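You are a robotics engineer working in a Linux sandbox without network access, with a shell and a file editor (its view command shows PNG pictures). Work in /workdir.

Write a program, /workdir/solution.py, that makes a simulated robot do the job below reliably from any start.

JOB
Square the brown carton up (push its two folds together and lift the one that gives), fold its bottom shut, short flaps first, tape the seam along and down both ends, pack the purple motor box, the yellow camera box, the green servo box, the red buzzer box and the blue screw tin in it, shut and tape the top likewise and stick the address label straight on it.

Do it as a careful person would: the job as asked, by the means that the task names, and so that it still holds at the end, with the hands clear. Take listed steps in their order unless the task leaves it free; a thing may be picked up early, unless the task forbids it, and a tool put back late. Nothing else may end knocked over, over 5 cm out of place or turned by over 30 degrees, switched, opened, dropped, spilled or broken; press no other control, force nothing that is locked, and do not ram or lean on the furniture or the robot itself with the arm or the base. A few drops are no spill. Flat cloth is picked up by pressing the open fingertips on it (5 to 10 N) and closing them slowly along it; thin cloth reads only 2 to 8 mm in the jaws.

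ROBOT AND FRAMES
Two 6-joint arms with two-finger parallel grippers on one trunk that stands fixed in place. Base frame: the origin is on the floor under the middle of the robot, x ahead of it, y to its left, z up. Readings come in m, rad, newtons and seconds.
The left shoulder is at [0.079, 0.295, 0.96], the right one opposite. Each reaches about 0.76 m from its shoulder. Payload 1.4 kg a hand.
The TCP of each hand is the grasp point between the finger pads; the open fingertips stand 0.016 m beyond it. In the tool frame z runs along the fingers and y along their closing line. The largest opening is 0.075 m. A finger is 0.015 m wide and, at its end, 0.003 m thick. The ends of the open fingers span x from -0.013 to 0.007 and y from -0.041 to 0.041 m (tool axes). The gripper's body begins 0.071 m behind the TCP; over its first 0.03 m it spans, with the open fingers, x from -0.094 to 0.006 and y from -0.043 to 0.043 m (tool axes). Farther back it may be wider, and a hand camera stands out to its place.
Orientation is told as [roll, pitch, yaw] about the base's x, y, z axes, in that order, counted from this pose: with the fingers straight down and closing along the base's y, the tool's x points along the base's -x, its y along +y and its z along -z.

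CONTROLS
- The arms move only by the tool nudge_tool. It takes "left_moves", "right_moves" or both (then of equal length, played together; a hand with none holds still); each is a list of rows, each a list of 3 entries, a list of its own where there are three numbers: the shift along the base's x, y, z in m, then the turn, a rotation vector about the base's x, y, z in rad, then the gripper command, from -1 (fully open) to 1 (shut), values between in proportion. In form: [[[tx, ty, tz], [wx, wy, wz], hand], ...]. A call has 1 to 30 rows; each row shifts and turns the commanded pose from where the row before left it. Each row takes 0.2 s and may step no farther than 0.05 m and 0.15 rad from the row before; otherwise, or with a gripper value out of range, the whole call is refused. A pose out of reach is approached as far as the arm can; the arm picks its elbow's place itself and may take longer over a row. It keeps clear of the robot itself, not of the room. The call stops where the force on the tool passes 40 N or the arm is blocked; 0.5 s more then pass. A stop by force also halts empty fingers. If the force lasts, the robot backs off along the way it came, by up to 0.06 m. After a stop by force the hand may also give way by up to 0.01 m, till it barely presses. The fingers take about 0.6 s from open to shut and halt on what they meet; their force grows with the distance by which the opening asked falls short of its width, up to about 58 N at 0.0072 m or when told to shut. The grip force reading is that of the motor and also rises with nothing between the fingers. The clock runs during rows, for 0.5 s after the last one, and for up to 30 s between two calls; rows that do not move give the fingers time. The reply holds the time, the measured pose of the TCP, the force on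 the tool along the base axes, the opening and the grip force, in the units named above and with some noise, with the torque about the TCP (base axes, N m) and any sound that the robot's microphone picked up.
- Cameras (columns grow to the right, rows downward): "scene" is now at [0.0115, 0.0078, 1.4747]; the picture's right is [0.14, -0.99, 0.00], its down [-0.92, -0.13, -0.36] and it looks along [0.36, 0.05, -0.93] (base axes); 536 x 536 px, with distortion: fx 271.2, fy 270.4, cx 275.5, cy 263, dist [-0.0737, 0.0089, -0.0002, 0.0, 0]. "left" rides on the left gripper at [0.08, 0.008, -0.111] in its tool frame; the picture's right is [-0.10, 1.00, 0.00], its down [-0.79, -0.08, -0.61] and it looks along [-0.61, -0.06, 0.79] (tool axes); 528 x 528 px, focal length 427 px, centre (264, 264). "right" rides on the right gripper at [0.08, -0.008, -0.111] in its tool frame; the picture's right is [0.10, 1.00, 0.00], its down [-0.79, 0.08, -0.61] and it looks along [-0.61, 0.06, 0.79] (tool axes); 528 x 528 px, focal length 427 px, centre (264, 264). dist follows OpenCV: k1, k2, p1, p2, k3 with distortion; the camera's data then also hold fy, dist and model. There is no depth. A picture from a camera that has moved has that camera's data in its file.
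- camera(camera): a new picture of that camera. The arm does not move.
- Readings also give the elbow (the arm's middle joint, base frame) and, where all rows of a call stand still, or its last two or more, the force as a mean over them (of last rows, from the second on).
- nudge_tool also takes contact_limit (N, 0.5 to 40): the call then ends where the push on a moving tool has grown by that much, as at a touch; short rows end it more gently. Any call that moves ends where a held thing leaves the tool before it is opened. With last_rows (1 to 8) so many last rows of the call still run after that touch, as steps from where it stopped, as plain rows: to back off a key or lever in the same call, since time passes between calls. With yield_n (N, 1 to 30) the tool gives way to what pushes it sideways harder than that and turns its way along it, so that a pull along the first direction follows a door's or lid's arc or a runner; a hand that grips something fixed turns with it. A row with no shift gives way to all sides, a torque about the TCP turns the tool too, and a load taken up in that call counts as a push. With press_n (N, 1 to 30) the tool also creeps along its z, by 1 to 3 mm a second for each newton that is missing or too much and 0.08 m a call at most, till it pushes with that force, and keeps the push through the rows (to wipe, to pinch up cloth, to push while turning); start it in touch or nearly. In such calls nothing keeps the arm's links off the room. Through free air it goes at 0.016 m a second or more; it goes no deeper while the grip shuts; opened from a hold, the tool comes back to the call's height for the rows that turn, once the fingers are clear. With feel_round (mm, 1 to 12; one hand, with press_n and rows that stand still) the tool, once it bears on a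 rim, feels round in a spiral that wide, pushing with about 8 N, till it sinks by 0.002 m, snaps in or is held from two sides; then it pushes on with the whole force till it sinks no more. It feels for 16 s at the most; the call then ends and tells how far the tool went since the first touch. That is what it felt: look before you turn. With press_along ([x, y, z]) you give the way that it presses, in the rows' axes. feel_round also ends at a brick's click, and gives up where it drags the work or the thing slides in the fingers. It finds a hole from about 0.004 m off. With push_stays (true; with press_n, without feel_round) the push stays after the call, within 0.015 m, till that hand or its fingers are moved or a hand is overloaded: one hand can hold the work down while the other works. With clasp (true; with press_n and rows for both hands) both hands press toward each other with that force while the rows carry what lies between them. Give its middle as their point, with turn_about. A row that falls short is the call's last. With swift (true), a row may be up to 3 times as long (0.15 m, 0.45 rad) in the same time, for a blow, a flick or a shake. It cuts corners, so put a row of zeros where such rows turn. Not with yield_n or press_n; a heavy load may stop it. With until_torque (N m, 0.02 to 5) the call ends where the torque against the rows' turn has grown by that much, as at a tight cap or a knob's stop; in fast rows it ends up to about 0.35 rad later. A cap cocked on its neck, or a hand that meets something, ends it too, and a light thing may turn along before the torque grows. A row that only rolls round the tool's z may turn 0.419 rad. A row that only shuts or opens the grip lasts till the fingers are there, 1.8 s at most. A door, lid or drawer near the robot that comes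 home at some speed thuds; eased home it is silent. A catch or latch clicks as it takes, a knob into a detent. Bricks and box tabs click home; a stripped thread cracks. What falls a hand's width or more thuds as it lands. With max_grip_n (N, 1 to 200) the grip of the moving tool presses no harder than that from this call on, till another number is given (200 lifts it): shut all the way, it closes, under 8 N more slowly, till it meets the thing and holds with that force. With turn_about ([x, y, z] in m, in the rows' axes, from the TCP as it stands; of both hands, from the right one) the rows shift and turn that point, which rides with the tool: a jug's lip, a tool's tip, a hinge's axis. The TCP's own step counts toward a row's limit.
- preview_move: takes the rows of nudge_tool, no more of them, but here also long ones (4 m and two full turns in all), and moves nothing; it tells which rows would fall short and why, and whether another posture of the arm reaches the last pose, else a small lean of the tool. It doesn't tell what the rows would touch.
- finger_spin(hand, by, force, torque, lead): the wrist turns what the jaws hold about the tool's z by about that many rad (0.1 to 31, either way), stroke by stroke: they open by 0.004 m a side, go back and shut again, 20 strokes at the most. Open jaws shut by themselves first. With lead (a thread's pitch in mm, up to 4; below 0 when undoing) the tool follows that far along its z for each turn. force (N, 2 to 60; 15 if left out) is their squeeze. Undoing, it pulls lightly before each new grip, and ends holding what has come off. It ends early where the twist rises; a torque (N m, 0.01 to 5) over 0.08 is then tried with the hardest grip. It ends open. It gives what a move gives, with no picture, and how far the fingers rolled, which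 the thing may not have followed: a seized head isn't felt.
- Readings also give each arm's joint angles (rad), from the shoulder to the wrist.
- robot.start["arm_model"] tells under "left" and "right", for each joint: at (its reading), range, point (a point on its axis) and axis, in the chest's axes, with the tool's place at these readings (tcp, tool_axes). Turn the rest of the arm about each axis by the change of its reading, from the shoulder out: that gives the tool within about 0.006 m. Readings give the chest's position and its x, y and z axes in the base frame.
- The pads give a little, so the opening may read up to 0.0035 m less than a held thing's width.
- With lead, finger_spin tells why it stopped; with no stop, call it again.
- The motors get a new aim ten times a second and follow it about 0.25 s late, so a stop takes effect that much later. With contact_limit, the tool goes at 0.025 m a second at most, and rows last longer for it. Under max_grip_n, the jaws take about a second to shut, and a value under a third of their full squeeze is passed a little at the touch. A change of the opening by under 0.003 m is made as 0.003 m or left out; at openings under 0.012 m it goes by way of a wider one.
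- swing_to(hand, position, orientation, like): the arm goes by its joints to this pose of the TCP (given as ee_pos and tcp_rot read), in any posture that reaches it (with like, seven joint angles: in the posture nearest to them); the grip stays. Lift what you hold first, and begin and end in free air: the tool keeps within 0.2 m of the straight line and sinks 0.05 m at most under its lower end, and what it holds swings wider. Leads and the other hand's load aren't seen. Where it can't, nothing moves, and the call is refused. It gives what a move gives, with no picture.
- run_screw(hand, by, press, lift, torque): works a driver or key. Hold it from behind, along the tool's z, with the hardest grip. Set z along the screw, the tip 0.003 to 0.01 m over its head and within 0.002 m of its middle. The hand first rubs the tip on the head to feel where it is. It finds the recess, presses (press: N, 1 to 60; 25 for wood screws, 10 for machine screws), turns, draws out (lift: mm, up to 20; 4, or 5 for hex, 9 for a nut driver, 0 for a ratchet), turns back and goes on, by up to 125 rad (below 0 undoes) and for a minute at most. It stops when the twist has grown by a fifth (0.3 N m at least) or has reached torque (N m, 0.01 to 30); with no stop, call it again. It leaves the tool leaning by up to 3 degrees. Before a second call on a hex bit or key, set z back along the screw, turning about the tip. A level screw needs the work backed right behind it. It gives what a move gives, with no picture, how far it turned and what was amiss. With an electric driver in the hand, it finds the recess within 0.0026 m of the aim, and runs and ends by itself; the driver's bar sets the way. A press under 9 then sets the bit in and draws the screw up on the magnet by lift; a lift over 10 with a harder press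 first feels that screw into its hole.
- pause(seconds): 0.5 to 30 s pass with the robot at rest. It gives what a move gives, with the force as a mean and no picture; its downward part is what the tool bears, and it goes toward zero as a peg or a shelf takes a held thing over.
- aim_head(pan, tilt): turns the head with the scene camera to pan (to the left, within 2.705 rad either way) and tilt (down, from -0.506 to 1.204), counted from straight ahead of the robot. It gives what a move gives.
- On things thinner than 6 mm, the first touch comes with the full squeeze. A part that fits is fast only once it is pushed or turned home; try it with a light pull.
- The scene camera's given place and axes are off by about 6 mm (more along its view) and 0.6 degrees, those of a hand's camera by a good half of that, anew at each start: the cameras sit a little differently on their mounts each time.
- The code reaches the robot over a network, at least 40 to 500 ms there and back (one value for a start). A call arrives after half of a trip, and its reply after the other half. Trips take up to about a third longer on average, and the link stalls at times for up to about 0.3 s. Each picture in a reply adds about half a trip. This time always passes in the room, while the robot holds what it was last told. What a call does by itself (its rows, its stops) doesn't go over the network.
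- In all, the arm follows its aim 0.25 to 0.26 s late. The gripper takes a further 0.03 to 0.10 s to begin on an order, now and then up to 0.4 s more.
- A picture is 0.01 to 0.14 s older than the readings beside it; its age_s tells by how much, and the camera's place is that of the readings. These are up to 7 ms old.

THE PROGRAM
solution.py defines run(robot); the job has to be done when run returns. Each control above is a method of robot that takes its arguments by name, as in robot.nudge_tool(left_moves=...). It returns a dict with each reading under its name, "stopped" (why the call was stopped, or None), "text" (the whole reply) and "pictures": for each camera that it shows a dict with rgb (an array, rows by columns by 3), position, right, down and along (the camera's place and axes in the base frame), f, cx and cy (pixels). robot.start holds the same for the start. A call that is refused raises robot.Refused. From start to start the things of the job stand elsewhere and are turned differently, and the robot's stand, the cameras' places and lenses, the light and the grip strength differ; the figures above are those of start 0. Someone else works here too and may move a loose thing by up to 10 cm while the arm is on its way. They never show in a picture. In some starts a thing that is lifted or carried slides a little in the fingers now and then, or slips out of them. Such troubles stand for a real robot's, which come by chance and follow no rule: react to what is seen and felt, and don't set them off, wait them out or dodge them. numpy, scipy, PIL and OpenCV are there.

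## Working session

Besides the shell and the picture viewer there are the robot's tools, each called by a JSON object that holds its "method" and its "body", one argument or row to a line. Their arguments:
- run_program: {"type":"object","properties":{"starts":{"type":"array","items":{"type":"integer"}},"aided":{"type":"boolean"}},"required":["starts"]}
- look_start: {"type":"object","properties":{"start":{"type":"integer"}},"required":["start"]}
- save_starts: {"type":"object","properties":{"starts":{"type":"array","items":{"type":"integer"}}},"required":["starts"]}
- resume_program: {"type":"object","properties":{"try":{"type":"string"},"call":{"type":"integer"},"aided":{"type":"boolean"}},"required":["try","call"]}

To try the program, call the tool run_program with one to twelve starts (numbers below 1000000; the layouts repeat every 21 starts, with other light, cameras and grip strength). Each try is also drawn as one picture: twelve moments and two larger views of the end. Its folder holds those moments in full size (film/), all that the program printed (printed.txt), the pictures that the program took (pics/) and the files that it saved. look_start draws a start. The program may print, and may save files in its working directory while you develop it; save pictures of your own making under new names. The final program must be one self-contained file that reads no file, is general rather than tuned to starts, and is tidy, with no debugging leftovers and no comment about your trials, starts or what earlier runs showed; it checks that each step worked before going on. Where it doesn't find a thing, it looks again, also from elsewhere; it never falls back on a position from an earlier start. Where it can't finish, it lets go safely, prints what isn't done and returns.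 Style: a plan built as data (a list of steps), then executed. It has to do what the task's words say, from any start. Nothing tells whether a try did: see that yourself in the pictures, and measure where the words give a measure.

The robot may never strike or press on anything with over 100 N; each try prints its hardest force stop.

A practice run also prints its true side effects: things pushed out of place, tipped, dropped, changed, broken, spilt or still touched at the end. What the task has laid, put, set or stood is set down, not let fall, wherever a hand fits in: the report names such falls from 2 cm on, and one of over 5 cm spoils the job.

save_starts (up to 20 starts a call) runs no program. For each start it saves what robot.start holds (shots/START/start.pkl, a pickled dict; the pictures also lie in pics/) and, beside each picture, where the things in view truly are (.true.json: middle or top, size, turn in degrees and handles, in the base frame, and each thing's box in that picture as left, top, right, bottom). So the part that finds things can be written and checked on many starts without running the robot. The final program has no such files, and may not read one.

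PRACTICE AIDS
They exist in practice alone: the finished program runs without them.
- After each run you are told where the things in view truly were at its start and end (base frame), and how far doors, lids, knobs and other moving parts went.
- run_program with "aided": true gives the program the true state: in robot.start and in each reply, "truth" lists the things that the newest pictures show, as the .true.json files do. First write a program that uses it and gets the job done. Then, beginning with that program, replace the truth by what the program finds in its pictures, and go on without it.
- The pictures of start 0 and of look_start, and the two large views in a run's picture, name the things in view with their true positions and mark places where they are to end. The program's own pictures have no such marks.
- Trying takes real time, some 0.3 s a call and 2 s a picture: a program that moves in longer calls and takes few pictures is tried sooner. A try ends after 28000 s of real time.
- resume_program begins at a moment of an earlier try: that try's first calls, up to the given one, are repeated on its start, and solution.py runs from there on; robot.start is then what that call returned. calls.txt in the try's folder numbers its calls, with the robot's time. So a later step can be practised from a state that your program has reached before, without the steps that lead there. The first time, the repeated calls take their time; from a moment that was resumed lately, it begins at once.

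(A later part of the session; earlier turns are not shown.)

```bash
cd /workdir && cat src/a_geometry.py src/b_arms.py
```

```text
"""Square up, tape, pack, shut and label a carton with two arms.

The program first calibrates arms and cameras against the things on the table, then works through PLAN (at the end
of the file). Things are found by fitting their outlines in the pictures, hand poses are picked by a search over
reach and clearance, and every step is checked before the next one begins.

Lengths are in m, angles of things in degrees, joint angles in rad. A pose is (position, rotation matrix); a
waypoint may carry the opening of the jaws as a third entry.
"""
import contextlib
import copy
import functools
import itertools
from collections import namedtuple

import cv2
import numpy as np
from scipy.spatial.transform import Rotation

X, Y, Z = np.eye(3)
TABLE = 0.74
SIDE = {'left': 1, 'right': -1}
OTHER = {'left': 'right', 'right': 'left'}

Box = namedtuple('Box', 'centre axes half')


class Trouble(Exception):
    """A step did not work out."""


def require(condition, message):
    if not condition:
        raise Trouble(message)


# ---------------------------------------------------------------------------------------------------------------------
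# Geometry (all functions take stacks of vectors and matrices as well)
# ---------------------------------------------------------------------------------------------------------------------

def vec(*parts):
    return np.array(parts, float)


def norm(v):
    return np.linalg.norm(v, axis=-1)


def unit(v):
    v = np.asarray(v, float)
    return v / norm(v)[..., None]


def level(v, z=0.0):
    """The same place at another height."""
    return v * vec(1, 1, 0) + Z * z


def sin(degrees):
    return np.sin(np.radians(degrees))


def cos(degrees):
    return np.cos(np.radians(degrees))


def tan(degrees):
    return np.tan(np.radians(degrees))


def wrap(degrees, period=360):
    return (degrees + period / 2) % period - period / 2


def times(amounts, direction):
    return np.asarray(amounts, float)[..., None] * direction


def heading(degrees):
    return times(cos(degrees), X) + times(sin(degrees), Y)


def bearing(v):
    return np.degrees(np.arctan2(v[..., 1], v[..., 0]))


def spin(rotvec):
    rotvec = np.asarray(rotvec, float)
    return Rotation.from_rotvec(rotvec.reshape(-1, 3)).as_matrix().reshape(rotvec.shape + (3,))


def unspin(R):
    return Rotation.from_matrix(R).as_rotvec()


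def about(axis, degrees):
    return spin(times(np.radians(degrees), axis))


def axial(index, radians):
    """Rotation about the x, y or z axis."""
    i, j = (index + 1) % 3, (index + 2) % 3
    R = np.zeros(np.shape(radians) + (3, 3))
    R[..., index, index] = 1
    R[..., i, i] = R[..., j, j] = np.cos(radians)
    R[..., j, i] = np.sin(radians)
    R[..., i, j] = -R[..., j, i]
    return R


def yawed(degrees):
    return axial(2, np.radians(degrees))


def apply(R, v):
    return (R @ np.asarray(v, float)[..., None])[..., 0]


def tool(z, x):
    """Tool axes with the fingers along z and the camera side towards x."""
    z, x = np.broadcast_arrays(unit(z), x)
    x = unit(x - times((x * z).sum(-1), z))
    return np.stack([x, np.cross(z, x), z], -1)


def leaning(direction, degrees):
    """Downwards, tipped towards a level direction."""
    return times(tan(degrees), direction) - Z


def at(point, R, spot):
    """The pose that brings a spot of the tool to a point."""
    return point - apply(R, spot), R


def shifted(pose, shift):
    return (pose[0] + shift,) + tuple(pose[1:])


def grid(*ranges):
    """All combinations of the ranges, as one array for each."""
    return np.array(list(itertools.product(*ranges)), float).T


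def options(*ranges):
    """The same as columns, to be broadcast against the waypoints of a move."""
    return grid(*ranges)[..., None]


def joined(*ball_sets):
    """Several sets of balls (centres, radii) as one."""
    return (np.concatenate([centres.reshape(-1, 3) for centres, _ in ball_sets]),
            np.concatenate([np.broadcast_to(radii, centres.shape[:-1]).ravel() for centres, radii in ball_sets]))


def ball_gap(centres, radii, other_centres, other_radii):
    """Least distance between two sets of balls."""
    squares = ((centres ** 2).sum(-1)[..., None] + (other_centres ** 2).sum(-1)[..., None, :]
               - 2 * centres @ np.swapaxes(other_centres, -1, -2))
    return (np.sqrt(np.maximum(squares, 0)) - radii[:, None] - other_radii).min((-1, -2))


def box_gaps(centres, radii, boxes):
    """Least distance of a set of balls (..., balls, 3) from each box."""
    gaps = []
    for centre, axes, half in boxes:
        d = np.abs((centres - centre) @ axes) - half
        gaps.append((norm(np.maximum(d, 0)) + np.minimum(d.max(-1), 0) - radii).min(-1))
    return np.stack(gaps, -1)


# ---------------------------------------------------------------------------------------------------------------------
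# The arms: kinematics with their errors, a ball model for clearances, and routes
# ---------------------------------------------------------------------------------------------------------------------

DOWN = np.diag([-1.0, 1.0, -1.0])
FLANGE = np.array([[0, 0, 1.0], [0, 1, 0], [-1, 0, 0]])
JOINT_LOW = vec(-2.583, -1.536, 0.035, -1.536, 0.035, -2.059)
JOINT_HIGH = vec(3.019, 2.059, 3.054, 1.536, 3.107, 2.059)
JOINT_LEVER = vec(0.45, 0.4, 0.35, 0.25, 0.2, 0.12)
JOINT_GIVE = 1 / vec(400, 700, 340, 11, 11.5, 12)       # rad per N m that a joint trails its command
JOINT_SAG = vec(0, 0.75, 0.6, 7, 6, 0) / 1000           # rad per N m that the readings do not show
JOINT_PLAY = vec(0, 0, 0, 2.2, 2.2, 0) / 1000
UPPER_ARM, FOREARM, FOREARM_BEND = 0.264, np.hypot(0.245, 0.06), np.arctan2(0.06, 0.245)
LINK_WEIGHTS = 9.81 * vec(1.2, 0.9, 0.4, 0.4, 0.7)
OPEN = 0.075
TIP = vec(-0.003, 0, 0.016)                             # the middle of the fingers' end
CORNER = vec(0.006, 0, 0.016)                           # its corner on the camera's side
HEEL = vec(-0.011, 0, 0.016)                            # its other corner


def hand_balls(opening):
    """Rows of (x, y, z, radius) in the tool frame."""
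    balls = []
    profile = ((0.012, -0.009, 0.003), (0, -0.018, 0.005), (-0.015, -0.032, 0.007), (-0.03, -0.046, 0.008),
               (-0.045, -0.062, 0.009), (-0.062, -0.083, 0.011))
    for side, (z, back, r) in itertools.product((-1, 1), profile):
        for x in np.linspace(back, 0.006 - r, 2 + int(-back / 0.025)):
            balls.append((x, side * (opening / 2 + 0.9 * r), z, r + 0.001))
    balls += [(x, y, -0.086, 0.016) for x in (-0.079, -0.044, -0.009) for y in (-0.028, 0, 0.028)]
    balls += [(-0.044, 0, z, 0.031) for z in (-0.12, -0.15, -0.18)]
    balls += [(x, 0, -0.128, 0.007) for x in (0, 0.02, 0.04, 0.06)]
    balls += [(x, y, z, 0.017) for x, z in ((0.08, -0.128), (0.096, -0.116)) for y in (-0.01, 0.01)]
    return np.array(balls)


class Arm:
    """One arm. Its errors are: shift and turn of its foot, joint offsets, extra sag, and its camera's mount."""

    USUAL_ERRORS = np.r_[4, 1, -2, 0, -8, np.zeros(19)] / 1000
    ERROR_SPREAD = vec(10, 3, 3, 4, 8, 4, 10, 10, 10, 35, 25, 40, 0.01, 0.5, 1, 2, 3, 0.01, 2, 2, 5, 5, 5, 5) / 1000

    def __init__(self, name):
        self.name, self.side = name, SIDE[name]
        self.home = vec(0.06, 0.3 * self.side, 0.96)
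        self.payload = (0.0, np.zeros(3))               # weight in N and its place in the tool frame
        self.set_errors(np.zeros(24))

    def set_errors(self, errors):
        self.errors = errors
        self.foot, self.stand = self.home + errors[:3], spin(errors[3:6])
        self.offsets, self.sag, self.mount = errors[6:12], JOINT_SAG + errors[12:18], errors[18:]

    def joints(self, p, R):
        """Joint angles for a pose; NaN where it is out of reach."""
        p, R = (p - self.foot) @ self.stand, self.stand.T @ R
        wrist = p - 0.1663 * R[..., 2] - 0.044 * R[..., 0]
        azimuth = np.arctan2(wrist[..., 1], wrist[..., 0])
        M = axial(2, -azimuth) @ R @ FLANGE.T
        pitch, roll = np.arctan2(-M[..., 2, 0], M[..., 0, 0]), np.arctan2(-M[..., 1, 2], M[..., 1, 1])
        yaw = np.arcsin(np.clip(M[..., 1, 0], -1, 1))
        r = norm(wrist[..., :2]) - 0.02 - 0.074 * np.cos(pitch)
        z = wrist[..., 2] + 0.074 * np.sin(pitch)
        c = (r * r + z * z - UPPER_ARM ** 2 - FOREARM ** 2) / (2 * UPPER_ARM * FOREARM)
        bend = np.arccos(np.where(np.abs(c) <= 1, c, np.nan))
        lift = np.arctan2(r, z) - np.arctan2(FOREARM * np.sin(bend), UPPER_ARM + FOREARM * np.cos(bend))
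        elbow = bend + FOREARM_BEND
        return np.stack([-self.side * azimuth, lift, elbow, pitch - lift - elbow + np.pi / 2,
                         np.pi / 2 + self.side * yaw, -self.side * roll], -1)

    def chain(self, q):
        """A point on each joint axis, the axes, and the tool's pose."""
        s = self.side
        R1 = self.stand @ axial(2, -s * q[..., 0])
        R2 = R1 @ axial(1, q[..., 1])
        R3 = R2 @ axial(1, q[..., 2] - np.pi / 2)
        R4 = R3 @ axial(1, q[..., 3])
        R6 = R4 @ axial(2, s * (q[..., 4] - np.pi / 2)) @ axial(0, -s * q[..., 5])
        shoulder = self.foot + 0.02 * R1[..., 0]
        elbow = shoulder + UPPER_ARM * R2[..., 2]
        wrist = elbow + R3 @ vec(0.245, 0, 0.06)
        knuckle = wrist + 0.074 * R4[..., 0]
        points = np.stack([0 * shoulder + self.foot, shoulder, elbow, wrist, knuckle, knuckle], -2)
        axes = np.stack([-s * R1[..., 2], R1[..., 1], R1[..., 1], R1[..., 1], s * R4[..., 2], -s * R6[..., 0]], -2)
        return points, axes, knuckle + R6 @ vec(0.1663, 0, -0.044), R6 @ FLANGE

    def pose(self, q):
        return self.chain(q)[2:]

    @staticmethod
    def margin(q):
        """How far (rad) a posture is from the nearest joint limit or from the stretched elbow."""
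        room = np.minimum(np.minimum(q - JOINT_LOW, JOINT_HIGH - q).min(-1), q[..., 2] - FOREARM_BEND - 0.2)
        return np.nan_to_num(room, nan=-9.0)

    def reach(self, pose):
        return self.margin(self.joints(*pose[:2]))

    def torques(self, q, spot, force):
        """Joint torques from a force on a spot of the tool."""
        points, axes, p, R = self.chain(q)
        return (np.cross(p + R @ spot - points, force) * axes).sum(-1)

    def slack(self, q):
        """True joint angles minus their readings."""
        points, axes, p, R = self.chain(q)
        places = np.array([points[1:3].mean(0), points[2:4].mean(0), points[3], points[4],
                           p + R @ vec(-0.044, 0, -0.12), p + R @ self.payload[1]])
        weights = times(np.r_[LINK_WEIGHTS, self.payload[0]], -Z)
        moments = np.cross(places - points[:, None], weights)
        load = (np.einsum('jlk,jk->jl', moments, axes) * np.triu(np.ones((6, 6)), -1)).sum(1)
        return self.offsets + self.sag * load + JOINT_PLAY * np.tanh(load / 0.05)

    def carried(self, pose, q, change):
        """Where a pose that rides with the tool goes when the joints change."""
        (p0, R0), (p1, R1) = self.pose(q), self.pose(q + change)
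        D = R1 @ R0.T
        return p1 + D @ (pose[0] - p0), D @ pose[1]

    def true_pose(self, reading, q, noise=0.0):
        placed = self.foot + self.stand @ (reading[0] - self.home), self.stand @ reading[1]
        return self.carried(placed, q, self.slack(q) + noise)

    def reading_for(self, pose, q):
        p, R = self.carried(pose, q, -self.slack(q))
        return self.home + (p - self.foot) @ self.stand, self.stand.T @ R

    def pressing(self, pose, force, spot=TIP):
        """The command under which the tool rests at a pose while the world pushes a spot of it with a force."""
        q = self.joints(*pose[:2])
        require(np.isfinite(q).all(), 'a pose is out of reach')
        return self.pose(q - JOINT_GIVE * self.torques(q, spot, force)) + tuple(pose[2:])

    def balls(self, q, hand):
        """Centres and radii of balls that cover the arm and the given balls of the hand."""
        points, axes, p, R = self.chain(q)
        shoulder, elbow, wrist, knuckle = (points[..., i, :] for i in range(1, 5))
        crook = elbow + 0.052 * (wrist - elbow) + 0.212 * np.cross(wrist - elbow, axes[..., 2, :])
        arm = [shoulder + (elbow - shoulder) * u for u in (0.4, 0.7, 1)]
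        arm += [crook + (wrist - crook) * u for u in np.linspace(0, 1, 5)]
        arm += [knuckle, knuckle + 0.055 * self.side * axes[..., 4, :]]
        centres = np.concatenate([np.stack(arm, -2), p[..., None, :] + hand[:, :3] @ np.swapaxes(R, -1, -2)], -2)
        return centres, np.r_[[0.042] * 3, [0.036] * 7, hand[:, 3]]

    def hide_in(self, picture, q, opening):
        """Marks the part of a picture that the arm covers."""
        hand = hand_balls(opening)
        centres, radii = self.balls(q, hand)
        x, y, z = np.pad(hand[:, :3], ((10, 0), (0, 0)), constant_values=np.nan).T
        parts = [(z > -0.07) & (y > 0), (z > -0.07) & (y < 0), (z < -0.05) & (z > -0.1)]
        if picture.name != self.name:
            parts += [slice(0, 3), slice(2, 4), slice(3, 8), slice(7, 10), (z < -0.07) & (x < 0),
                      (z < -0.1) & (x >= 0), np.r_[8, 9, np.flatnonzero(z < -0.14)]]
        for part in parts:
            picture.hide(centres[part], radii[part] + (0.003 if picture.name == self.name else 0.007))

    def gaps(self, q, hand, boxes, other=None):
        """Clearance from each box and, last, from the balls of the other arm."""
        centres, radii = self.balls(q, hand)
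        gaps = box_gaps(centres, radii, boxes)
        if other is None:
            return gaps
        return np.concatenate([gaps, ball_gap(centres, radii, *other)[..., None] - 0.015], -1)

    def route(self, start, goal, hand, boxes, other):
        """Postures that lead from start to goal past all obstacles (two random trees, then short cuts). What is close
        at either end is left behind as steeply as can be."""
        ends, rng, steepness = np.array([start, goal]), np.random.default_rng(0), 0.25
        close = self.gaps(ends, hand, boxes, other) - 0.004

        def free(a, b):
            between = np.linspace(a, b, 2 + int(norm((a - b) * JOINT_LEVER) / 0.012))
            need = close + steepness * norm((between[:, None] - ends) * JOINT_LEVER)[..., None]
            return (self.gaps(between, hand, boxes, other) >= np.minimum(need.min(1), 0.03)).all()

        def grow(tree, target, stride):
            branch = tree[np.argmin(norm((np.array([b[-1] for b in tree]) - target) * JOINT_LEVER))]
            way = target - branch[-1]
            end = branch[-1] + way * min(1, stride / max(norm(way * JOINT_LEVER), 1e-9))
            if free(branch[-1], end):
                tree.append(branch + [end])
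                return True
            return False

        low = np.maximum(JOINT_LOW + 0.08, np.minimum(start, goal) - 0.7)
        high = np.minimum(JOINT_HIGH - 0.04, np.maximum(start, goal) + 0.7)
        low[2] = max(low[2], FOREARM_BEND + 0.25)
        if free(start, goal):
            return [start, goal]
        trees = [[start]], [[goal]]
        for i in range(4000):
            one, two, steepness = trees[i % 2], trees[1 - i % 2], max(0.25 - 0.05 * (i // 200), 0)
            if grow(one, rng.uniform(low, high), rng.choice([0.02, 0.05, 0.12])) and grow(two, one[-1][-1], 9):
                break
        else:
            raise Trouble(f'the {self.name} arm has no free way')
        path = trees[0][-1] + trees[1][-1][-2::-1]
        for _ in range(80):
            i, j = sorted(rng.integers(0, len(path) - 1, 2))
            a, b = (path[k] + (path[k + 1] - path[k]) * rng.random() for k in (i, j))
            if i < j and free(a, b):
                path = path[:i + 1] + [a, b] + path[j + 1:]
        i = 0
        while i < len(path) - 2:
            if free(path[i], path[i + 2]):
                del path[i + 1]
            else:
                i += 1
        return path

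    def poses_along(self, path, step):
        """Tool poses along a path of postures, close enough to follow it."""
        poses = []
        for a, b in zip(path, path[1:]):
            for count in itertools.count(2):
                p, R = self.pose(np.linspace(a, b, count))
                turns = unspin(R[1:] @ np.swapaxes(R[:-1], 1, 2))
                if norm(np.diff(p, axis=0)).max() <= step and norm(turns).max() <= 0.11:
                    break
            poses += list(zip(p[1:], R[1:]))
        return poses
```

```bash
cd /workdir && cat src/d_pictures.py src/f_world.py
```

```text
# ---------------------------------------------------------------------------------------------------------------------
# Pictures, and fitting the outlines of solids to them
# ---------------------------------------------------------------------------------------------------------------------

# Middle and half width of the hue (degrees), least and most saturation, least and most brightness.
COLOURS = {
    'purple': (278, 28, 0.25, 1.1, 0.06, 9),
    'yellow': (52, 11, 0.52, 1.1, 0.15, 9),
    'green': (135, 28, 0.36, 1.1, 0.08, 9),
    'red': (1, 12, 0.48, 1.1, 0.12, 9),
    'blue': (217, 22, 0.40, 1.1, 0.08, 9),
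    'card': (31, 11, 0.30, 0.72, 0.18, 9),
    'tape': (31, 11, 0.60, 1.1, 0.12, 9),
    'white': (0, 360, -1, 0.25, 0.72, 9),
    'dark': (0, 360, -1, 0.33, -1, 0.40),
    'table': (120, 45, 0.11, 0.42, 0.15, 9),
}
TABLE_TINT = vec(0.81, 1, 0.78)

Solid = namedtuple('Solid', 'colour corners')           # a prism; corners are two rings, (2, sides, 3)
Fit = namedtuple('Fit', 'values match seen')            # match: 0 to 1; seen: the share of the outline in view


def ramp(value, edge, width):
    return np.clip((value - edge) / width + 0.5, 0, 1)


class Picture:
    def __init__(self, name, data, joints, gains=1.0):
        self.name, self.joints, self.rgb = name, joints, data['rgb']
        axes = Rotation.from_matrix(np.array([data['right'], data['down'], data['along']], float).T).as_matrix()
        self.reading = self.p, self.R = np.array(data['position'], float), axes
        self.focus, self.middle = vec(data['f'], data.get('fy', data['f'])), vec(data['cx'], data['cy'])
        self.bulge = np.array(data.get('dist', [0, 0]), float)[:2]
        self.clear = np.ones(self.rgb.shape[:2], np.float32)
        self.develop(gains)

    def develop(self, gains):
        image = cv2.GaussianBlur(self.rgb.astype(np.float32), (0, 0), 0.6) * np.float32(gains)
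        self.image, self.gains = image / np.percentile(image.max(2)[::2, ::2], 97).astype(np.float32), gains
        self.hsv, self.maps = cv2.cvtColor(self.image, cv2.COLOR_RGB2HSV), {}

    def balance(self):
        """Sets the colour cast right by the table's green, if enough of the table is in view."""
        points = grid(np.arange(0.36, 0.8, 0.01), np.arange(-0.4, 0.4, 0.01), [TABLE]).T
        pixels = self.project(points[(points - self.p) @ self.R[:, 2] > 0.05])[:, None]
        for _ in range(2 * (len(pixels) > 0)):
            bare = (sample(self.likeness('table'), pixels) > 0.5) & (sample(self.rgb, pixels).max(2) < 250)
            table = sample(self.image, pixels)[bare]
            if len(table) > 300:
                self.develop(self.gains * TABLE_TINT / np.median(table / table[:, 1:2], 0))
        return self.gains

    def project(self, points):
        seen = (points - self.p) @ self.R
        x = np.clip(seen[..., :2] / np.maximum(seen[..., 2:], 0.01), -2, 2)
        r2 = (x * x).sum(-1, keepdims=True)
        return x * (1 + self.bulge[0] * r2 + self.bulge[1] * r2 * r2) * self.focus + self.middle

    def rays(self, pixels):
        x = bent = (pixels - self.middle) / self.focus
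        for _ in range(8):
            r2 = (x * x).sum(-1, keepdims=True)
            x = bent / (1 + self.bulge[0] * r2 + self.bulge[1] * r2 * r2)
        return x @ self.R[:, :2].T + self.R[:, 2]

    def on_level(self, pixels, z):
        rays = self.rays(pixels)
        return self.p + rays * (z - self.p[2]) / np.minimum(rays[..., 2:], -0.01)

    def likeness(self, colour):
        """How well each pixel matches a colour, 0 to 1."""
        if colour not in self.maps:
            hue, width, pale, vivid, dim, bright = COLOURS[colour]
            h, s, v = np.moveaxis(self.hsv, 2, 0)
            self.maps[colour] = (ramp(-np.abs(wrap(h - hue)), -width, 6) * ramp(s, pale, 0.08) * ramp(-s, -vivid, 0.08)
                                 * ramp(v, dim, 0.08) * ramp(-v, -bright, 0.1)).astype(np.float32)
        return self.maps[colour]

    def hide(self, centres, radii):
        """Marks what lies behind the hull of some balls as unseen."""
        front = (centres - self.p) @ self.R[:, 2] > radii + 0.012
        if front.any():
            rim = heading(np.arange(0, 360, 30)) @ self.R.T
            pixels = self.project(centres[front, None] + radii[front, None, None] * rim).reshape(-1, 2)
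            cv2.fillConvexPoly(self.clear, cv2.convexHull(pixels.round().astype(np.int32)), 0)


def sample(image, pixels):
    pixels = np.atleast_2d(pixels).astype(np.float32)
    shape = pixels.shape[:-1]
    pixels = pixels.reshape(len(pixels), -1, 2)
    return cv2.remap(image, pixels[..., 0], pixels[..., 1], cv2.INTER_LINEAR).reshape(shape + image.shape[2:])


def block(colour, box):
    signs = np.array([[(x, y, z) for x, y in ((-1, -1), (1, -1), (1, 1), (-1, 1))] for z in (-1, 1)])
    return Solid(colour, box.centre + (signs * box.half) @ box.axes.T)


def drum(colour, centre, axes, radius, height):
    ring = heading(np.arange(0, 360, 12)) * radius * 1.003
    return Solid(colour, centre + np.array([ring - Z * height / 2, ring + Z * height / 2]) @ axes.T)


def faces(corners):
    """Outward normals and a point of each face: the sides, then the two ends."""
    low, high = corners
    normals = np.cross(np.roll(low, -1, 0) - low, high - low)
    up = np.cross(low[1] - low[0], low[2] - low[1])
    normals, points = unit(np.vstack([normals, -up, up])), np.vstack([low, low[0], high[0]])
    return normals * np.sign(((points - corners.mean((0, 1))) * normals).sum(1))[:, None], points


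def entry(corners, eye, rays):
    """Where along each ray it enters a solid; infinite where it misses."""
    normals, points = faces(corners)
    slope = rays @ normals.T + 1e-12
    t = ((points - eye) * normals).sum(1) / slope
    enter, leave = np.where(slope < 0, t, 0).max(1), np.where(slope > 0, t, np.inf).min(1)
    return np.where(enter < leave, enter, np.inf)


class Outline:
    """Points along the edges that bound the coloured solids in one picture. Solids of no colour only hide others."""

    def __init__(self, solids, picture):
        rows, first = [], 0
        for index, (colour, corners) in enumerate(solids):
            k, (normals, points) = corners.shape[1], faces(corners)
            front, pixels = ((picture.p - points) * normals).sum(1) > 0, picture.project(corners.reshape(-1, 3))
            for i in range(k if colour else 0):
                j = (i + 1) % k
                for a, b, face in ((i, j, k), (k + i, k + j, k + 1), (j, k + j, j)):
                    if front[i] != front[face]:
                        count = norm(pixels[a] - pixels[b]) / (3 if picture.name == 'scene' else 7)
                        count = min(int(count + 0.4 + 0.3 * (i % 3)), 80)
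                        rows += [(index, first + a, first + b, (n + 0.5) / count) for n in range(count)]
            first += 2 * k
        rows = np.array(rows).reshape(-1, 4)
        owner, self.a, self.b = rows[:, :3].T.astype(int)
        self.u = rows[:, 3:]
        points = self.points(solids)
        pixels = picture.project(points)
        normals = unit(picture.project(self.points(solids, 0.01)) - pixels + 1e-9)[:, ::-1] * (1, -1)
        middles = picture.project(np.array([solid.corners.mean((0, 1)) for solid in solids]))
        normals *= np.sign(((pixels - middles[owner]) * normals).sum(1))[:, None]
        rays, beside = points - picture.p, picture.rays(pixels + 2 * normals)
        colours = np.array([solid.colour or '' for solid in solids])[owner]
        bare, shown, outer = (np.ones(len(rows), bool) for _ in range(3))
        for index, (colour, corners) in enumerate(solids):
            free = (owner == index) | (entry(corners, picture.p, rays) > 1 - 0.001 / norm(rays))
            bare, shown = bare & (free | (not colour)), shown & free
            outer &= (colours != colour) | np.isinf(entry(corners, picture.p, beside))
        if len(rows):
            shown &= (rays @ picture.R[:, 2] > 0.04) & (sample(picture.clear, pixels - 3 * normals) > 0.9)
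            shown &= sample(picture.clear, pixels + 3 * normals) > 0.9
        self.seen = shown.sum() / max(bare.sum(), 1)
        self.a, self.b, self.u = self.a[shown], self.b[shown], self.u[shown]
        self.pixels, self.normals, self.colours, self.outer = pixels[shown], normals[shown], colours[shown], outer[shown]

    def points(self, solids, ahead=0.0):
        corners = np.concatenate([solid.corners.reshape(-1, 3) for solid in solids])
        return corners[self.a] + (corners[self.b] - corners[self.a]) * (self.u + ahead)

    def offsets(self, solids, picture):
        """How far (px) each point has moved outwards since the outline was drawn."""
        return ((picture.project(self.points(solids)) - self.pixels) * self.normals).sum(1)

    def evidence(self, picture, reach):
        """For each point and each half pixel across the outline: the contrast, and how much it looks like its edge."""
        across = np.arange(-2 * reach - 4, 2 * reach + 5) / 2
        pixels = self.pixels[:, None] + across[:, None] * self.normals[:, None]
        if not len(pixels):
            return np.zeros((2, 0, len(across) - 8))
        along = self.normals[:, None, ::-1] * (1, -1) * (0.7 if picture.name == 'scene' else 1.5)
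        shade = sum(sample(picture.image, pixels + k * along) for k in (-1, 0, 1)) / 3
        contrast = norm(shade[:, 6:-2] - shade[:, 2:-6])
        like = np.zeros(pixels.shape[:2])
        for colour in set(self.colours):
            like[self.colours == colour] = sample(picture.likeness(colour), pixels[self.colours == colour])
        inside, outside = like[:, :-8], like[:, 8:]
        crest = np.minimum(contrast / (cv2.dilate(contrast, np.ones((1, 7))) + 1e-6), 1) ** 4
        fitting = np.where(self.outer[:, None], inside * (1 - 0.6 * outside), 0.6 * np.minimum(inside + outside, 1))
        return np.array([contrast, contrast ** 2 / (contrast ** 2 + 0.07 ** 2) * crest * fitting])


def agreement(solids, picture):
    """How much of the edges and the area of the coloured solids shows in a picture, less what does not."""
    area, colour = np.zeros_like(picture.clear), solids[0].colour
    for solid in solids:
        pixels = picture.project(solid.corners.reshape(-1, 3)).round().astype(np.int32)
        cv2.fillConvexPoly(area, cv2.convexHull(pixels), int(solid.colour == colour))
    edges = Outline(solids, picture).evidence(picture, 1)[1].max(1)
    return (edges - 0.3).sum() + (area * picture.clear * (picture.likeness(colour) - 0.5)).sum() / 20


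def linearise(stage, values, spread):
    """The outlines at some values, and how their points move (px) with each value, in units of its spread."""
    solids, pictures = stage(values)
    outlines = [Outline(solids, picture) for picture in pictures]
    columns = []
    for change in np.diag(spread * 0.01):
        solids, pictures = stage(values + change)
        columns.append(np.concatenate([o.offsets(solids, p) for o, p in zip(outlines, pictures)]) / 0.01)
    return outlines, stage(values)[1], np.array(columns).T


def best_shift(slopes, scores, prior, width):
    """Searches the change of the values that lays the most points on edges, by a shrinking cloud of guesses."""
    rng, size, reach = np.random.default_rng(1), slopes.shape[1], scores.shape[1] // 2
    mean, cloud = np.zeros(size), np.eye(size) * width ** 2
    for _ in range(14):
        blur = np.clip(0.7 * np.sqrt(np.median(((slopes @ cloud) * slopes).sum(1))), 1, 16)
        soft = np.tanh(cv2.GaussianBlur(scores, (int(3 * blur) * 2 + 1, 1), blur) * blur ** 0.7)
        guesses = rng.multivariate_normal(mean, cloud, 150 * size)
        where = np.clip((2 * guesses @ slopes.T).round().astype(int) + reach, 0, 2 * reach)
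        merit = 0.6 * soft[np.arange(len(slopes)), where].sum(1) - ((guesses - prior) ** 2).sum(1) / 2
        elite = guesses[np.argsort(-merit)[:12 * size]]
        mean, cloud = elite.mean(0), 0.75 * np.atleast_2d(np.cov(elite.T)) + 0.25 * cloud
    return mean


def fit(stage, expected, spread, searches=(1, 0.4), polishes=(2, 1.2), start=None):
    """Finds the values for which stage(values), a pair of solids and pictures, shows the best matching outlines."""
    expected, spread = np.array(expected, float), np.array(spread, float)
    values = expected if start is None else start
    for width in searches:
        outlines, pictures, slopes = linearise(stage, values, spread)
        if len(slopes) < 8:
            return Fit(values, 0.0, 0.0)
        reach = int(np.clip(2.5 * width * np.percentile(norm(slopes), 90), 4, 70))
        scores = np.vstack([o.evidence(p, reach)[1] for o, p in zip(outlines, pictures)])
        some = slice(None, None, 1 + len(slopes) // 900)
        values = values + spread * best_shift(slopes[some], scores[some], (expected - values) / spread, width)
    for scale in polishes:
        outlines, pictures, slopes = linearise(stage, values, spread)
        if len(slopes) < 8:
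            return Fit(values, 0.0, 0.0)
        reach = int(2 * scale + 1)
        contrast, scores = np.concatenate([o.evidence(p, reach) for o, p in zip(outlines, pictures)], 1)
        across, rows = np.arange(-2 * reach, 2 * reach + 1) / 2, np.arange(len(slopes))
        peak = (scores / (1 + (across / (2 * scale)) ** 2))[:, 1:-1].argmax(1) + 1
        left, top, right = (contrast[rows, peak + k] for k in (-1, 0, 1))
        found = across[peak] + np.clip((right - left) / np.maximum(2 * top - left - right, 1e-6), -2, 2) / 4
        outer, change = np.concatenate([o.outer for o in outlines]), np.zeros(len(values))
        for _ in range(6):
            near = scores[rows, peak] / (1 + ((found - slopes @ change) / (0.6 * scale)) ** 2)
            weighted = slopes.T * near * np.where(outer, 1.0, 0.5)
            change = np.linalg.solve(weighted @ slopes + np.eye(len(values)),
                                     weighted @ found + (expected - values) / spread)
        values = values + spread * change
    return Fit(values, near[outer].sum() / max(outer.sum(), 8), max(o.seen for o in outlines))


# ---------------------------------------------------------------------------------------------------------------------
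# Finding the things, and calibrating arms and cameras against them
# ---------------------------------------------------------------------------------------------------------------------

BENCH, BOARD, CARTON, GUN, FEEDER = 'table', 'board', 'brown carton', 'tape gun', 'label feeder'
BODY = [Box(vec(0, 0, 0.79), np.eye(3), vec(0.165, 0.42, 0.108)), Box(vec(0, 0, 1.2), np.eye(3), vec(0.06, 0.05, 0.4))]
GOOD_MATCH = 0.3


class World:
    """What is known of the things that stand on the table."""

    def __init__(self, things=()):
        self.things = dict(things)

    def __getitem__(self, name):
        return self.things[name]

    def having(self, changes):
        return World({name: thing for name, thing in {**self.things, **changes}.items() if thing})

    def boxes(self, *left_out):
        boxes = [box for name, thing in self.things.items() if name not in left_out for box in thing.boxes()]
        return BODY + boxes + ([self[BENCH].neighbour()] if BENCH in self.things else [])

    def screens(self, *left_out):
        """The solids that may hide something."""
        return [solid._replace(colour=None) for name, thing in self.things.items()
                if name not in left_out + (BENCH,) for solid in thing.solids()]

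    def refine(self, name, thing, pictures, scale=1.0):
        """Fits the place of a thing that is about where it is thought to be."""
        screens = self.screens(name)
        result = fit(lambda place: (thing.changed(place=place).solids() + screens, pictures),
                     thing.place, thing.doubt * scale)
        return thing.changed(place=result.values), result

    def reshape(self, carton, pictures, place, skew, flaps=0.0):
        """Fits the carton's place, skew and upper flaps, each within some doubt."""
        screens = self.screens(CARTON)
        expected = np.r_[carton.place, carton.skew, carton.flaps[1]]
        spread = np.r_[carton.doubt * place, skew, np.broadcast_to(flaps, 4)]

        def shaped(some):
            values = expected.copy()
            values[spread > 0] = some
            return carton.changed(place=values[:3], skew=values[3], flaps=np.array([carton.flaps[0], values[4:]]))

        result = fit(lambda some: (shaped(some).solids() + screens, pictures), expected[spread > 0],
                     spread[spread > 0], (1, 0.5, 0.25))
        return shaped(result.values), result

    def likeliest(self, states, pictures):
        """The one of some states of the carton that fits the pictures best, each fitted or else searched for."""
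        fits = [self.reshape(state, pictures, 2.5, 1 if state.skew < 5 else 6) for state in states]
        if max(result.match for _, result in fits) < 1.4 * GOOD_MATCH:
            found = [self.search(CARTON, state, pictures) for state in states]
            fits += [self.reshape(state, pictures, 1, 1 if state.skew < 5 else 6) for state in found if state]
        return max((state for state, _ in fits), key=lambda state: agreement(state.solids(), pictures[0]))

    def patches(self, name, thing, picture):
        """Middle and direction of the patches on the table that have a thing's colour and about its area."""
        step, z = 0.004, TABLE + thing.height + thing.mark[2]
        points = np.stack(np.broadcast_arrays(*np.ogrid[0.18:1.1:step, -0.66:0.66:step], z), -1)
        mask = sample(picture.likeness(thing.colour) * picture.clear, picture.project(points)) > 0.45
        if BENCH in self.things:
            mask &= self[BENCH].room(points) > (0.004 if thing.colour == 'card' else -0.015)
        for solid in self.screens(name, CARTON):
            mask[mask] = np.isinf(entry(solid.corners, picture.p, points[mask] - picture.p))
        mask = cv2.morphologyEx(mask.astype(np.uint8), cv2.MORPH_CLOSE, np.ones((3, 3)))
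        mask = cv2.morphologyEx(mask, cv2.MORPH_OPEN, np.ones((3, 3)))
        _, labels, stats, _ = cv2.connectedComponentsWithStats(mask)
        misfit = np.abs(np.log(stats[1:, cv2.CC_STAT_AREA] * step ** 2 / thing.area))
        for index in np.argsort(misfit)[:min(3, (misfit < 1.5).sum())]:
            middle, (a, b), angle = cv2.minAreaRect((points[labels == index + 1][:, :2] * 1000).astype(np.float32))
            yield vec(*middle, 0) / 1000, angle + 90 * (b > a)

    def search(self, name, thing, pictures):
        """Tries a thing on all patches of its colour. Returns it at the best place, or None."""
        best, score = None, 0.7 * GOOD_MATCH
        for picture in pictures:
            for middle, long_side in self.patches(name, thing, picture):
                for yaw in thing.yaws(long_side):
                    place = np.r_[(middle - yawed(yaw) @ thing.mark)[:2], yaw]
                    found, result = self.refine(name, thing.changed(place=place), pictures, 1.5)
                    merit = result.match * min(1, result.seen + 0.4) * found.credit(picture)
                    if merit > score:
                        best, score = found, merit
        return best and self.refine(name, best, pictures, 0.5)[0]

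    def survey(self, pictures):
        """Looks for all that has not been found yet. Returns the names still missing."""
        wanted = {BENCH: Bench(), BOARD: Board(), CARTON: Carton(), GUN: Gun(), FEEDER: Feeder()}
        wanted.update({name: Item(name) for name in (PURPLE, YELLOW, GREEN, TIN, RED)})
        for name, thing in wanted.items():
            if name not in self.things and (found := self.search(name, thing, pictures)):
                self.things[name] = found
        return [name for name in wanted if name not in self.things]


def calibrate(rig, world, pictures):
    """Fits the errors of head and arms, the places of the things and the joints' play in each picture (the first one
    is the head's) to the outlines: coarsely arm by arm, then picture by picture, and at last all together."""
    names = [name for name in world.things if name not in (BENCH, BOARD)]
    parts = [(np.zeros(6), vec(6, 6, 9, 10, 10, 10) / 1000)] + [(Arm.USUAL_ERRORS, Arm.ERROR_SPREAD)] * 2
    parts += [(np.zeros(6), np.full(6, 0.002))] * len(pictures[1:])
    parts += [(world[name].place, vec(0.02, 0.02, 10)) for name in names]
    expected, spread = (np.concatenate(column) for column in zip(*parts))
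    slots = np.split(np.arange(len(expected)), np.cumsum([len(part[0]) for part in parts]))
    plays, places, values = slots[2:2 + len(pictures)], slots[2 + len(pictures):], expected.copy()

    @functools.lru_cache(64)
    def solids(name, *place):
        return world[name].changed(place=vec(*place)).solids()

    def stage(values, shown):
        rig.head_mount = values[slots[0]]
        for arm, slot in zip(rig.arms.values(), slots[1:]):
            arm.set_errors(values[slot])
        return ([solid for name, slot in zip(names, places) for solid in solids(name, *values[slot])],
                [rig.placed(pictures[i], values[plays[i]]) for i in shown])

    def fit_some(slot, shown, widths, *rounds):
        def partial(some):
            values[slot] = some
            return stage(values, shown)
        result = fit(partial, values[slot], widths, *rounds)
        values[slot] = result.values
        return result.match

    for hand, slot in zip(rig.arms, slots[1:]):
        shown, coarse = [i for i, picture in enumerate(pictures) if picture.name == hand], [0, 1, 2, 4, *range(6, 12)]
        fit_some(slot[coarse], shown, 1.2 * spread[slot[coarse]] + 0.005, (1, 0.4, 0.2), (3,))
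    matches = [fit_some(plays[i], [i], np.full(6, 0.02), (1, 0.4), (3, 2)) for i in range(1, len(pictures))]
    shown = [0] + [i + 1 for i, match in enumerate(matches) if match > GOOD_MATCH]
    result = fit(lambda values: stage(values, shown), expected, spread * 0.5, (), (3, 2, 1.2), values)
    stage(result.values, shown)
    for name, slot in zip(names, places):
        world[name].place = result.values[slot]
    for hand in SIDE:
        rig.renew_aim(hand)
    return result.match, min(sum(pictures[i].name == hand for i in shown) for hand in SIDE)
```

```bash
cd /workdir && cat src/i_folding.py
```

```text
# ---------------------------------------------------------------------------------------------------------------------
# Moving the standing carton, folding its flaps and turning it over
# ---------------------------------------------------------------------------------------------------------------------

# Where the carton is best reached for a job, as (x, y, yaw), half the length and width that it needs there, and the
# part of that which has to be on the table.
Spot = namedtuple('Spot', 'place half foot', defaults=[HALF[:2]])
OPENING_SPOT = Spot(vec(0.47, 0.05, 90), vec(0.21, 0.125), vec(0.11, 0.14))
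SHORT_FLAP_SPOT = Spot(vec(0.45, 0.03, 90), vec(0.135, 0.1))
TAPING_SPOT = Spot(vec(0.45, 0.0, 158), vec(0.15, 0.11))
PACKING_SPOT = Spot(vec(0.44, 0.03, 90), vec(0.17, 0.1))
UPRIGHT, AJAR = 25, 60                                  # the angles up to which a flap counts as that


def work_spot(cell, spot):
    """The nearest place to a spot where the carton stands well on the table and clear of other things."""
    shifts = grid(np.arange(-0.05, 0.1, 0.01), np.arange(-0.08, 0.09, 0.01), [0]).T
    middles, R = level(spot.place, TABLE + 0.04) + shifts, yawed(spot.place[2])
    area = middles[:, None] + grid(*(np.linspace(-h, h, 9) for h in spot.half), [0]).T @ R.T
    corners = middles[:, None] + grid(*((-h, h) for h in spot.foot), [0]).T @ R.T
    cost = norm(shifts) + 5 * np.maximum(-0.004 - cell.world[BENCH].room(corners).min(1), 0)
    for name, thing in cell.world.things.items():
        if name not in (BENCH, CARTON):
            overlap = np.maximum(0.01 - box_gaps(area - 0.02 * Z * (name in SIZES), 0, thing.boxes()).min(1), 0)
            cost += overlap * (1.5 if name in SIZES else 10)
    return level(middles[cost.argmin()], spot.place[2])


def drag(cell, goal):
    """Pinches a flap, if it can an upright one, and slides the carton to a place, or half way there."""
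    carton, rig = cell.carton, cell.rig
    change, u = np.r_[goal[:2] - carton.place[:2], wrap(goal[2] - carton.place[2], 180)], np.linspace(0, 1, 7)
    fixed = cell.world.boxes(CARTON, BENCH, *cell.items())
    courses = [carton.place + change * np.stack([u ** k, u ** k, u ** (1 / k)], -1) for k in (1, 0.4, 2.5)]
    sweeps = [joined(*(carton.changed(place=place).balls(0.008) for place in course)) for course in courses]
    best = int(np.argmax([min(box_gaps(*sweep, fixed).min(), 0.01) for sweep in sweeps]))
    cell.need_room(sweeps[best], joined(*(carton.changed(place=place).surroundings(0.024) for place in courses[best])))
    pitch, turn, aside = options(range(-50, 51, 10), (1, -1), (0, -0.03, 0.03))
    upright = np.abs(carton.flaps[1]).min() <= UPRIGHT
    sides, width = np.flatnonzero(np.abs(carton.flaps[1]) <= (UPRIGHT if upright else AJAR)), 0.05 if upright else 0.03
    require(len(sides), 'the carton has no flap to be drawn by')
    candidates = []
    for stops, side in itertools.product(([0, 0, 1, 2, 3, 4, 5, 6, 6], [0, 0, 1, 2, 3, 3]), sides):
        flap, places = carton.boxes()[3 * side + 2], courses[best][stops]
        up = Z if upright else flap.axes[:, 0]
        along, turns = flap.axes[:, 1], yawed(places[:, 2] - carton.place[2])
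        point = flap.centre + flap.axes[:, 0] * (PINCH - FLAP / 2) + times(aside, along) - level(carton.place)
        p = level(places) + apply(turns, point)
        p[:, [0, -1]] += 0.055 * turns[[0, -1]] @ up
        R = turns @ tool(times(sin(pitch), along) - times(cos(pitch), up), times(turn, along))
        cost = 0.003 * np.abs(pitch) + 3 * np.abs(aside) + 0.5 * (pitch * turn > 25) + 0.5 * (len(stops) < 9)
        for hand in SIDE:
            choice = cell.choose(hand, (p, R), width, cost, (CARTON,))
            candidates.append(choice._replace(index=places[-1]))
    choice = best_of(*candidates)
    hand, servo = choice.hand, Servo(rig)
    cell.travel(hand, choice.way[0], width)
    way = cell.confirm(CARTON, choice.way[:2], 'scene') + choice.way[2:]
    servo.follow(hand, way[:2])
    if caught := rig.jaws(hand, 0, max_grip_n=200) > 0.001:
        rig.go({hand: [shifted(pose, servo.lead[hand]) for pose in way[2:-1]]}, step=0.012, turn=0.08)
        servo.go({hand: way[-2]})
        cell.expect(CARTON, place=choice.index)
    rig.jaws(hand, 0.8 * width)
    rig.nudge(hand, way[-1][0] - way[-2][0])
    require(caught, 'the fingers missed the flap')


def slide_to(cell, spot, slack=1):
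    for slack in slack + np.arange(5) / 4:
        cell.look(CARTON)
        cell.see_carton(skew=2, flaps=4)
        error = (goal := work_spot(cell, spot)) - cell.carton.place
        if norm(error[:2]) < 0.014 * slack and abs(wrap(error[2], 180)) < 4 * slack:
            return
        drag(cell, goal)
    raise Trouble('the carton does not get to its place')


def away(normal):
    """The level direction along a wall that leads away from the robot."""
    along = np.cross(normal, Z)
    return along * np.sign(along[0])


def crease_short_flap(cell, hand):
    """One hand backs the opposite wall. The other folds the flap in with one finger and then squeezes it against its
    wall, so that it stays shut."""
    carton, rig, helper = cell.carton, cell.rig, OTHER[hand]
    side, hinge, out = carton.side(Y * SIDE[hand])
    ahead, push = away(out), 0.012
    lean, pitch, turn = options((38, 29), (5, 20, 35, 45), (1, -1))
    wall = carton.side(-out)[1] - 0.012 * ahead - 0.025 * Z
    poses = at(wall - times(vec(0.04, CARD / 2 - push), out), tool(leaning(out, lean) + times(tan(pitch), ahead),
                                                                  times(turn, ahead)), 0.018 * Z)
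    brace = best_of(cell.choose(helper, poses, 0, 0.002 * (pitch - lean), (CARTON,)))

    a, r = np.arange(0, 111, 10), 0.058
    inside = np.r_[-0.035, -0.02, r * sin(a) - 0.005 * cos(a), 0.045, 0.03, 0.013, 0.003, 0.05, 0.05]
    height = np.r_[r, r, r * cos(a) + 0.002 * sin(a), [-0.02] * 5, 0.035]
    widths = np.r_[[OPEN] * (len(a) + 2), 0.055, 0.035, 0.02, 0, OPEN, OPEN]
    high, low = options(range(0, 51, 5), range(0, 36, 5))
    R = tool(leaning(ahead, low + (high - low) * (height + 0.02) / (r + 0.02)), -ahead)
    poses = at(hinge - 0.012 * ahead + times(push - inside + widths / 2, out) + times(height, Z), R, TIP)
    cost = 0.002 * high + 0.005 * low + 0.002 * np.abs(high - low)
    fold = best_of(cell.choose(hand, poses, OPEN, cost, (CARTON,), other=brace.swept))

    way = [shifted(fold.way[0], 0.01 * out)] + [pose + (width,) for pose, width in zip(fold.way[1:], widths[1:])]
    (beside, against), way = cell.approach_carton({helper: brace.way, hand: way}, (0, OPEN)).values()
    rig.go({helper: against}, step=0.015)
    servo = Servo(rig, 0.02)
    try:
        for pose in way[1:-2]:
            servo.go({hand: pose}, hold=3 * (pose[2] == 0), max_grip_n=200)
    finally:
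        rig.move({hand: shifted(way[-2], servo.lead[hand])}, 0.008, hold=1)
        rig.move({hand: way[-1]})
        rig.move({helper: beside})
    cell.carton.flaps[1, side] = 100


def fold_bottom_short_flaps(cell):
    for attempt in range(6):
        unfolded = [hand for hand, angle in zip(SIDE, cell.see_flap_pair()) if angle < 78]
        if not unfolded:
            return
        if abs(wrap(cell.carton.place[2] - SHORT_FLAP_SPOT.place[2], 180)) > 14:
            slide_to(cell, SHORT_FLAP_SPOT)
        crease_short_flap(cell, unfolded[0])
    raise Trouble('a short flap does not stay shut')


def plan_flap_pair(cell, angles, gaps, reach, face, axes, spot):
    """Waypoints for both hands' tips on the flaps to the left and right: at some angles, gaps and reaches from the
    hinge, on the outer (1) or inner (-1) face. axes(out, ahead, pitch) gives the tool's axes."""
    choices, pitch = {}, options(range(0, 46, 5))[0]
    for hand in SIDE:
        _, hinge, out = cell.carton.side(Y * SIDE[hand])
        up, off = times(cos(angles), Z) - times(sin(angles), out), times(sin(angles), Z) + times(cos(angles), out)
        points = hinge + times(reach, up) + times(face * (CARD / 2 + gaps), off)
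        R = axes(out, away(out), pitch)
        choices[hand] = best_of(cell.choose(hand, at(points, R, spot), 0, 0.005 * pitch, (CARTON,))).way
    return choices


def sweep_flap_pair(cell, ways, last, dwell=0):
    """Takes both hands through their waypoints: feeling its way up to the last one given, and briskly from there."""
    rig, ways, servo = cell.rig, cell.approach_carton(ways, (0, 0)), Servo(cell.rig)
    for i in range(last + 1):
        try:
            servo.go({hand: ways[hand][i] for hand in SIDE})
            require(i < 2 or servo.worst() < 0.022, 'a flap jams')
        except Trouble:
            rig.move({hand: ways[hand][i::-1] for hand in SIDE}, 0.015)
            raise
    if dwell:
        rig.call('pause', seconds=dwell)
    rig.go({hand: ways[hand][last + 1:] for hand in SIDE}, step=0.015)


def fold_long_flaps(cell):
    """Folds both long flaps down at once; they spring back half way."""
    for attempt in range(4):
        now = cell.see_flap_pair()
        if now.min() > 42:
            return
        require(attempt < 3, 'the long flaps do not fold')
        first = min(now.min(), 0)
        angles = np.r_[first, first, np.linspace(first, 90, 10), 94, 70, 50, 0]
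        gaps = np.r_[0.038, 0.018, np.linspace(0.0025, 0.0005, 11), 0.011, 0.016, 0]
        ways = plan_flap_pair(cell, angles, gaps, np.r_[[0.058] * 15, 0.085], 1, lambda out, ahead, pitch: tool(
            leaning(-out, 33) + times(tan(pitch * np.interp(angles, (0, 94), (1, 0.7))), ahead), -ahead), TIP)
        sweep_flap_pair(cell, ways, 12)
        cell.expect_flap_pair(52)


def flare_short_flaps(cell):
    """Bends the top's short flaps outwards, out of the way of the packing hands."""
    for attempt in range(4):
        now = cell.see_flap_pair()
        if now.max() < -22:
            return
        require(attempt < 3, 'the short flaps do not stay open')
        first = max(now.max(), 0)
        angles = np.r_[first, first, np.linspace(first + 10, -70, 6), -50, -30, -20]
        ways = plan_flap_pair(cell, angles, np.r_[0.022, 0.022, np.zeros(9)], np.r_[0.095, [0.055] * 9, 0.1], -1,
                              lambda out, ahead, pitch: tool(leaning(-out, 30) + times(tan(pitch), ahead), out),
                              CORNER)
        sweep_flap_pair(cell, ways, 7)
        cell.expect_flap_pair(-33)


def fold_top_short_flaps(cell):
    """Folds both short flaps far into the carton and holds them there, so that they spring back no more than level."""
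    for attempt in range(4):
        now = cell.see_flap_pair()
        if now.min() > 83 - 2 * attempt:
            return
        require(attempt < 3, 'the short flaps do not stay shut')
        first = min(now.min() - 5, 50)
        angles = np.r_[first, first, np.linspace(first, 128 + 5 * attempt, 13), 100, 80, 60, 40, 20]
        lean = np.interp(angles, (0, 100), (50, 29))
        ways = plan_flap_pair(cell, angles, np.r_[0.03, 0.015, np.zeros(17), 0.01], np.r_[0.07, [0.055] * 18, 0.07], 1,
                              lambda out, ahead, pitch: tool(leaning(-out, lean) + times(tan(pitch), ahead), out),
                              vec(-0.013, 0, 0.016))
        sweep_flap_pair(cell, ways, 14, 22)
        cell.expect_flap_pair(82)


def swing_over(cell):
    """Both hands clamp the open flaps that the carton stands on between their fingertips, off its middle. Lifted, it
    swings over about that line, and is set down on its taped end."""
    carton, rig, left = cell.carton, cell.rig, cell.carton.side(Y)[2]
    ahead, pivot = away(left), vec(0.04, 0, -0.088)
    turns = vec(0, 5, 10, 20, 30, 40, 50, 60, 70, 80, 90, 100, 110, 120, 131, 140, 150, 155, 160, 165, 170, 175, 180)
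    swing = about(-Y, turns)
    rise = np.maximum(*(apply(swing, pivot + vec(HALF[0], 0, z))[:, 2] for z in (LONG_HINGE + FLAP, 0.001 - HALF[2])))
    rise += np.interp(turns, (131, 150, 155), (0, 0.015, 0))
    forth = apply(swing, pivot + 0.012 * Z)[:, 0] + np.interp(turns, (0, 90, 140, 165), (0, 0.02, 0.03, -0.01))
    line = level(carton.place, TABLE) + times(forth, ahead) + times(rise, Z)
    line = np.vstack([line[0] + 0.02 * Z, line[0], line, line[-1], line[-1] + 0.05 * Z])
    gaps = np.r_[0.025, 0.008, np.zeros(len(turns)), 0.03, 0.035]
    cell.need_room(joined(carton.balls(0.006), carton.changed(place=carton.place + 0.025 * ahead).balls(0.006)))
    ways, (pitch, lean) = {}, options((40, 30, 50), (35, 28))
    for hand in SIDE:
        out, cost = left * SIDE[hand], 0.005 * np.abs(pitch - 40) - 0.01 * lean
        R = tool(leaning(-out, lean) + times(tan(pitch), ahead), -ahead)
        poses = at(line + times(HALF[1] + 0.002 + gaps, out), R, CORNER)
        ways[hand] = best_of(cell.choose(hand, poses, 0, cost, (CARTON,), room=0.008)).way
    ways, servo = cell.approach_carton(ways, (0, 0)), Servo(rig, 0.02)
    servo.go({hand: ways[hand][1] for hand in SIDE})
    servo.lead = {hand: lead / 2 for hand, lead in servo.lead.items()}
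    for stage in np.split(np.arange(2, len(turns) + 2), (1, 3, 5, 7, 9, 11, 13, 15, 17, 19, 21, 22)):
        servo.press({hand: [ways[hand][i] for i in stage] for hand in SIDE},
                    {hand: 7 * SIDE[hand] * left for hand in SIDE}, CORNER)
    rig.go({hand: ways[hand][-2:] for hand in SIDE}, step=0.008)
    cell.expect(CARTON, place=carton.place + ahead * (forth[-1] + pivot[0]), flaps=np.array([[90.0] * 4, [0.0] * 4]))


def turn_over(cell):
    bottom_up = np.array([[0.0] * 4, [90.0] * 4])
    for attempt in range(4):
        cell.look(CARTON)
        if cell.carton.changed(flaps=bottom_up).tape_shares(*cell.pictures('scene'))[0] < 0.4:
            cell.expect(CARTON, flaps=bottom_up[::-1].copy())
            return cell.see_carton(3, 1, 6)
        require(attempt < 3, 'the carton does not turn over')
        cell.expect(CARTON, flaps=bottom_up)
        swing_over(cell)
```

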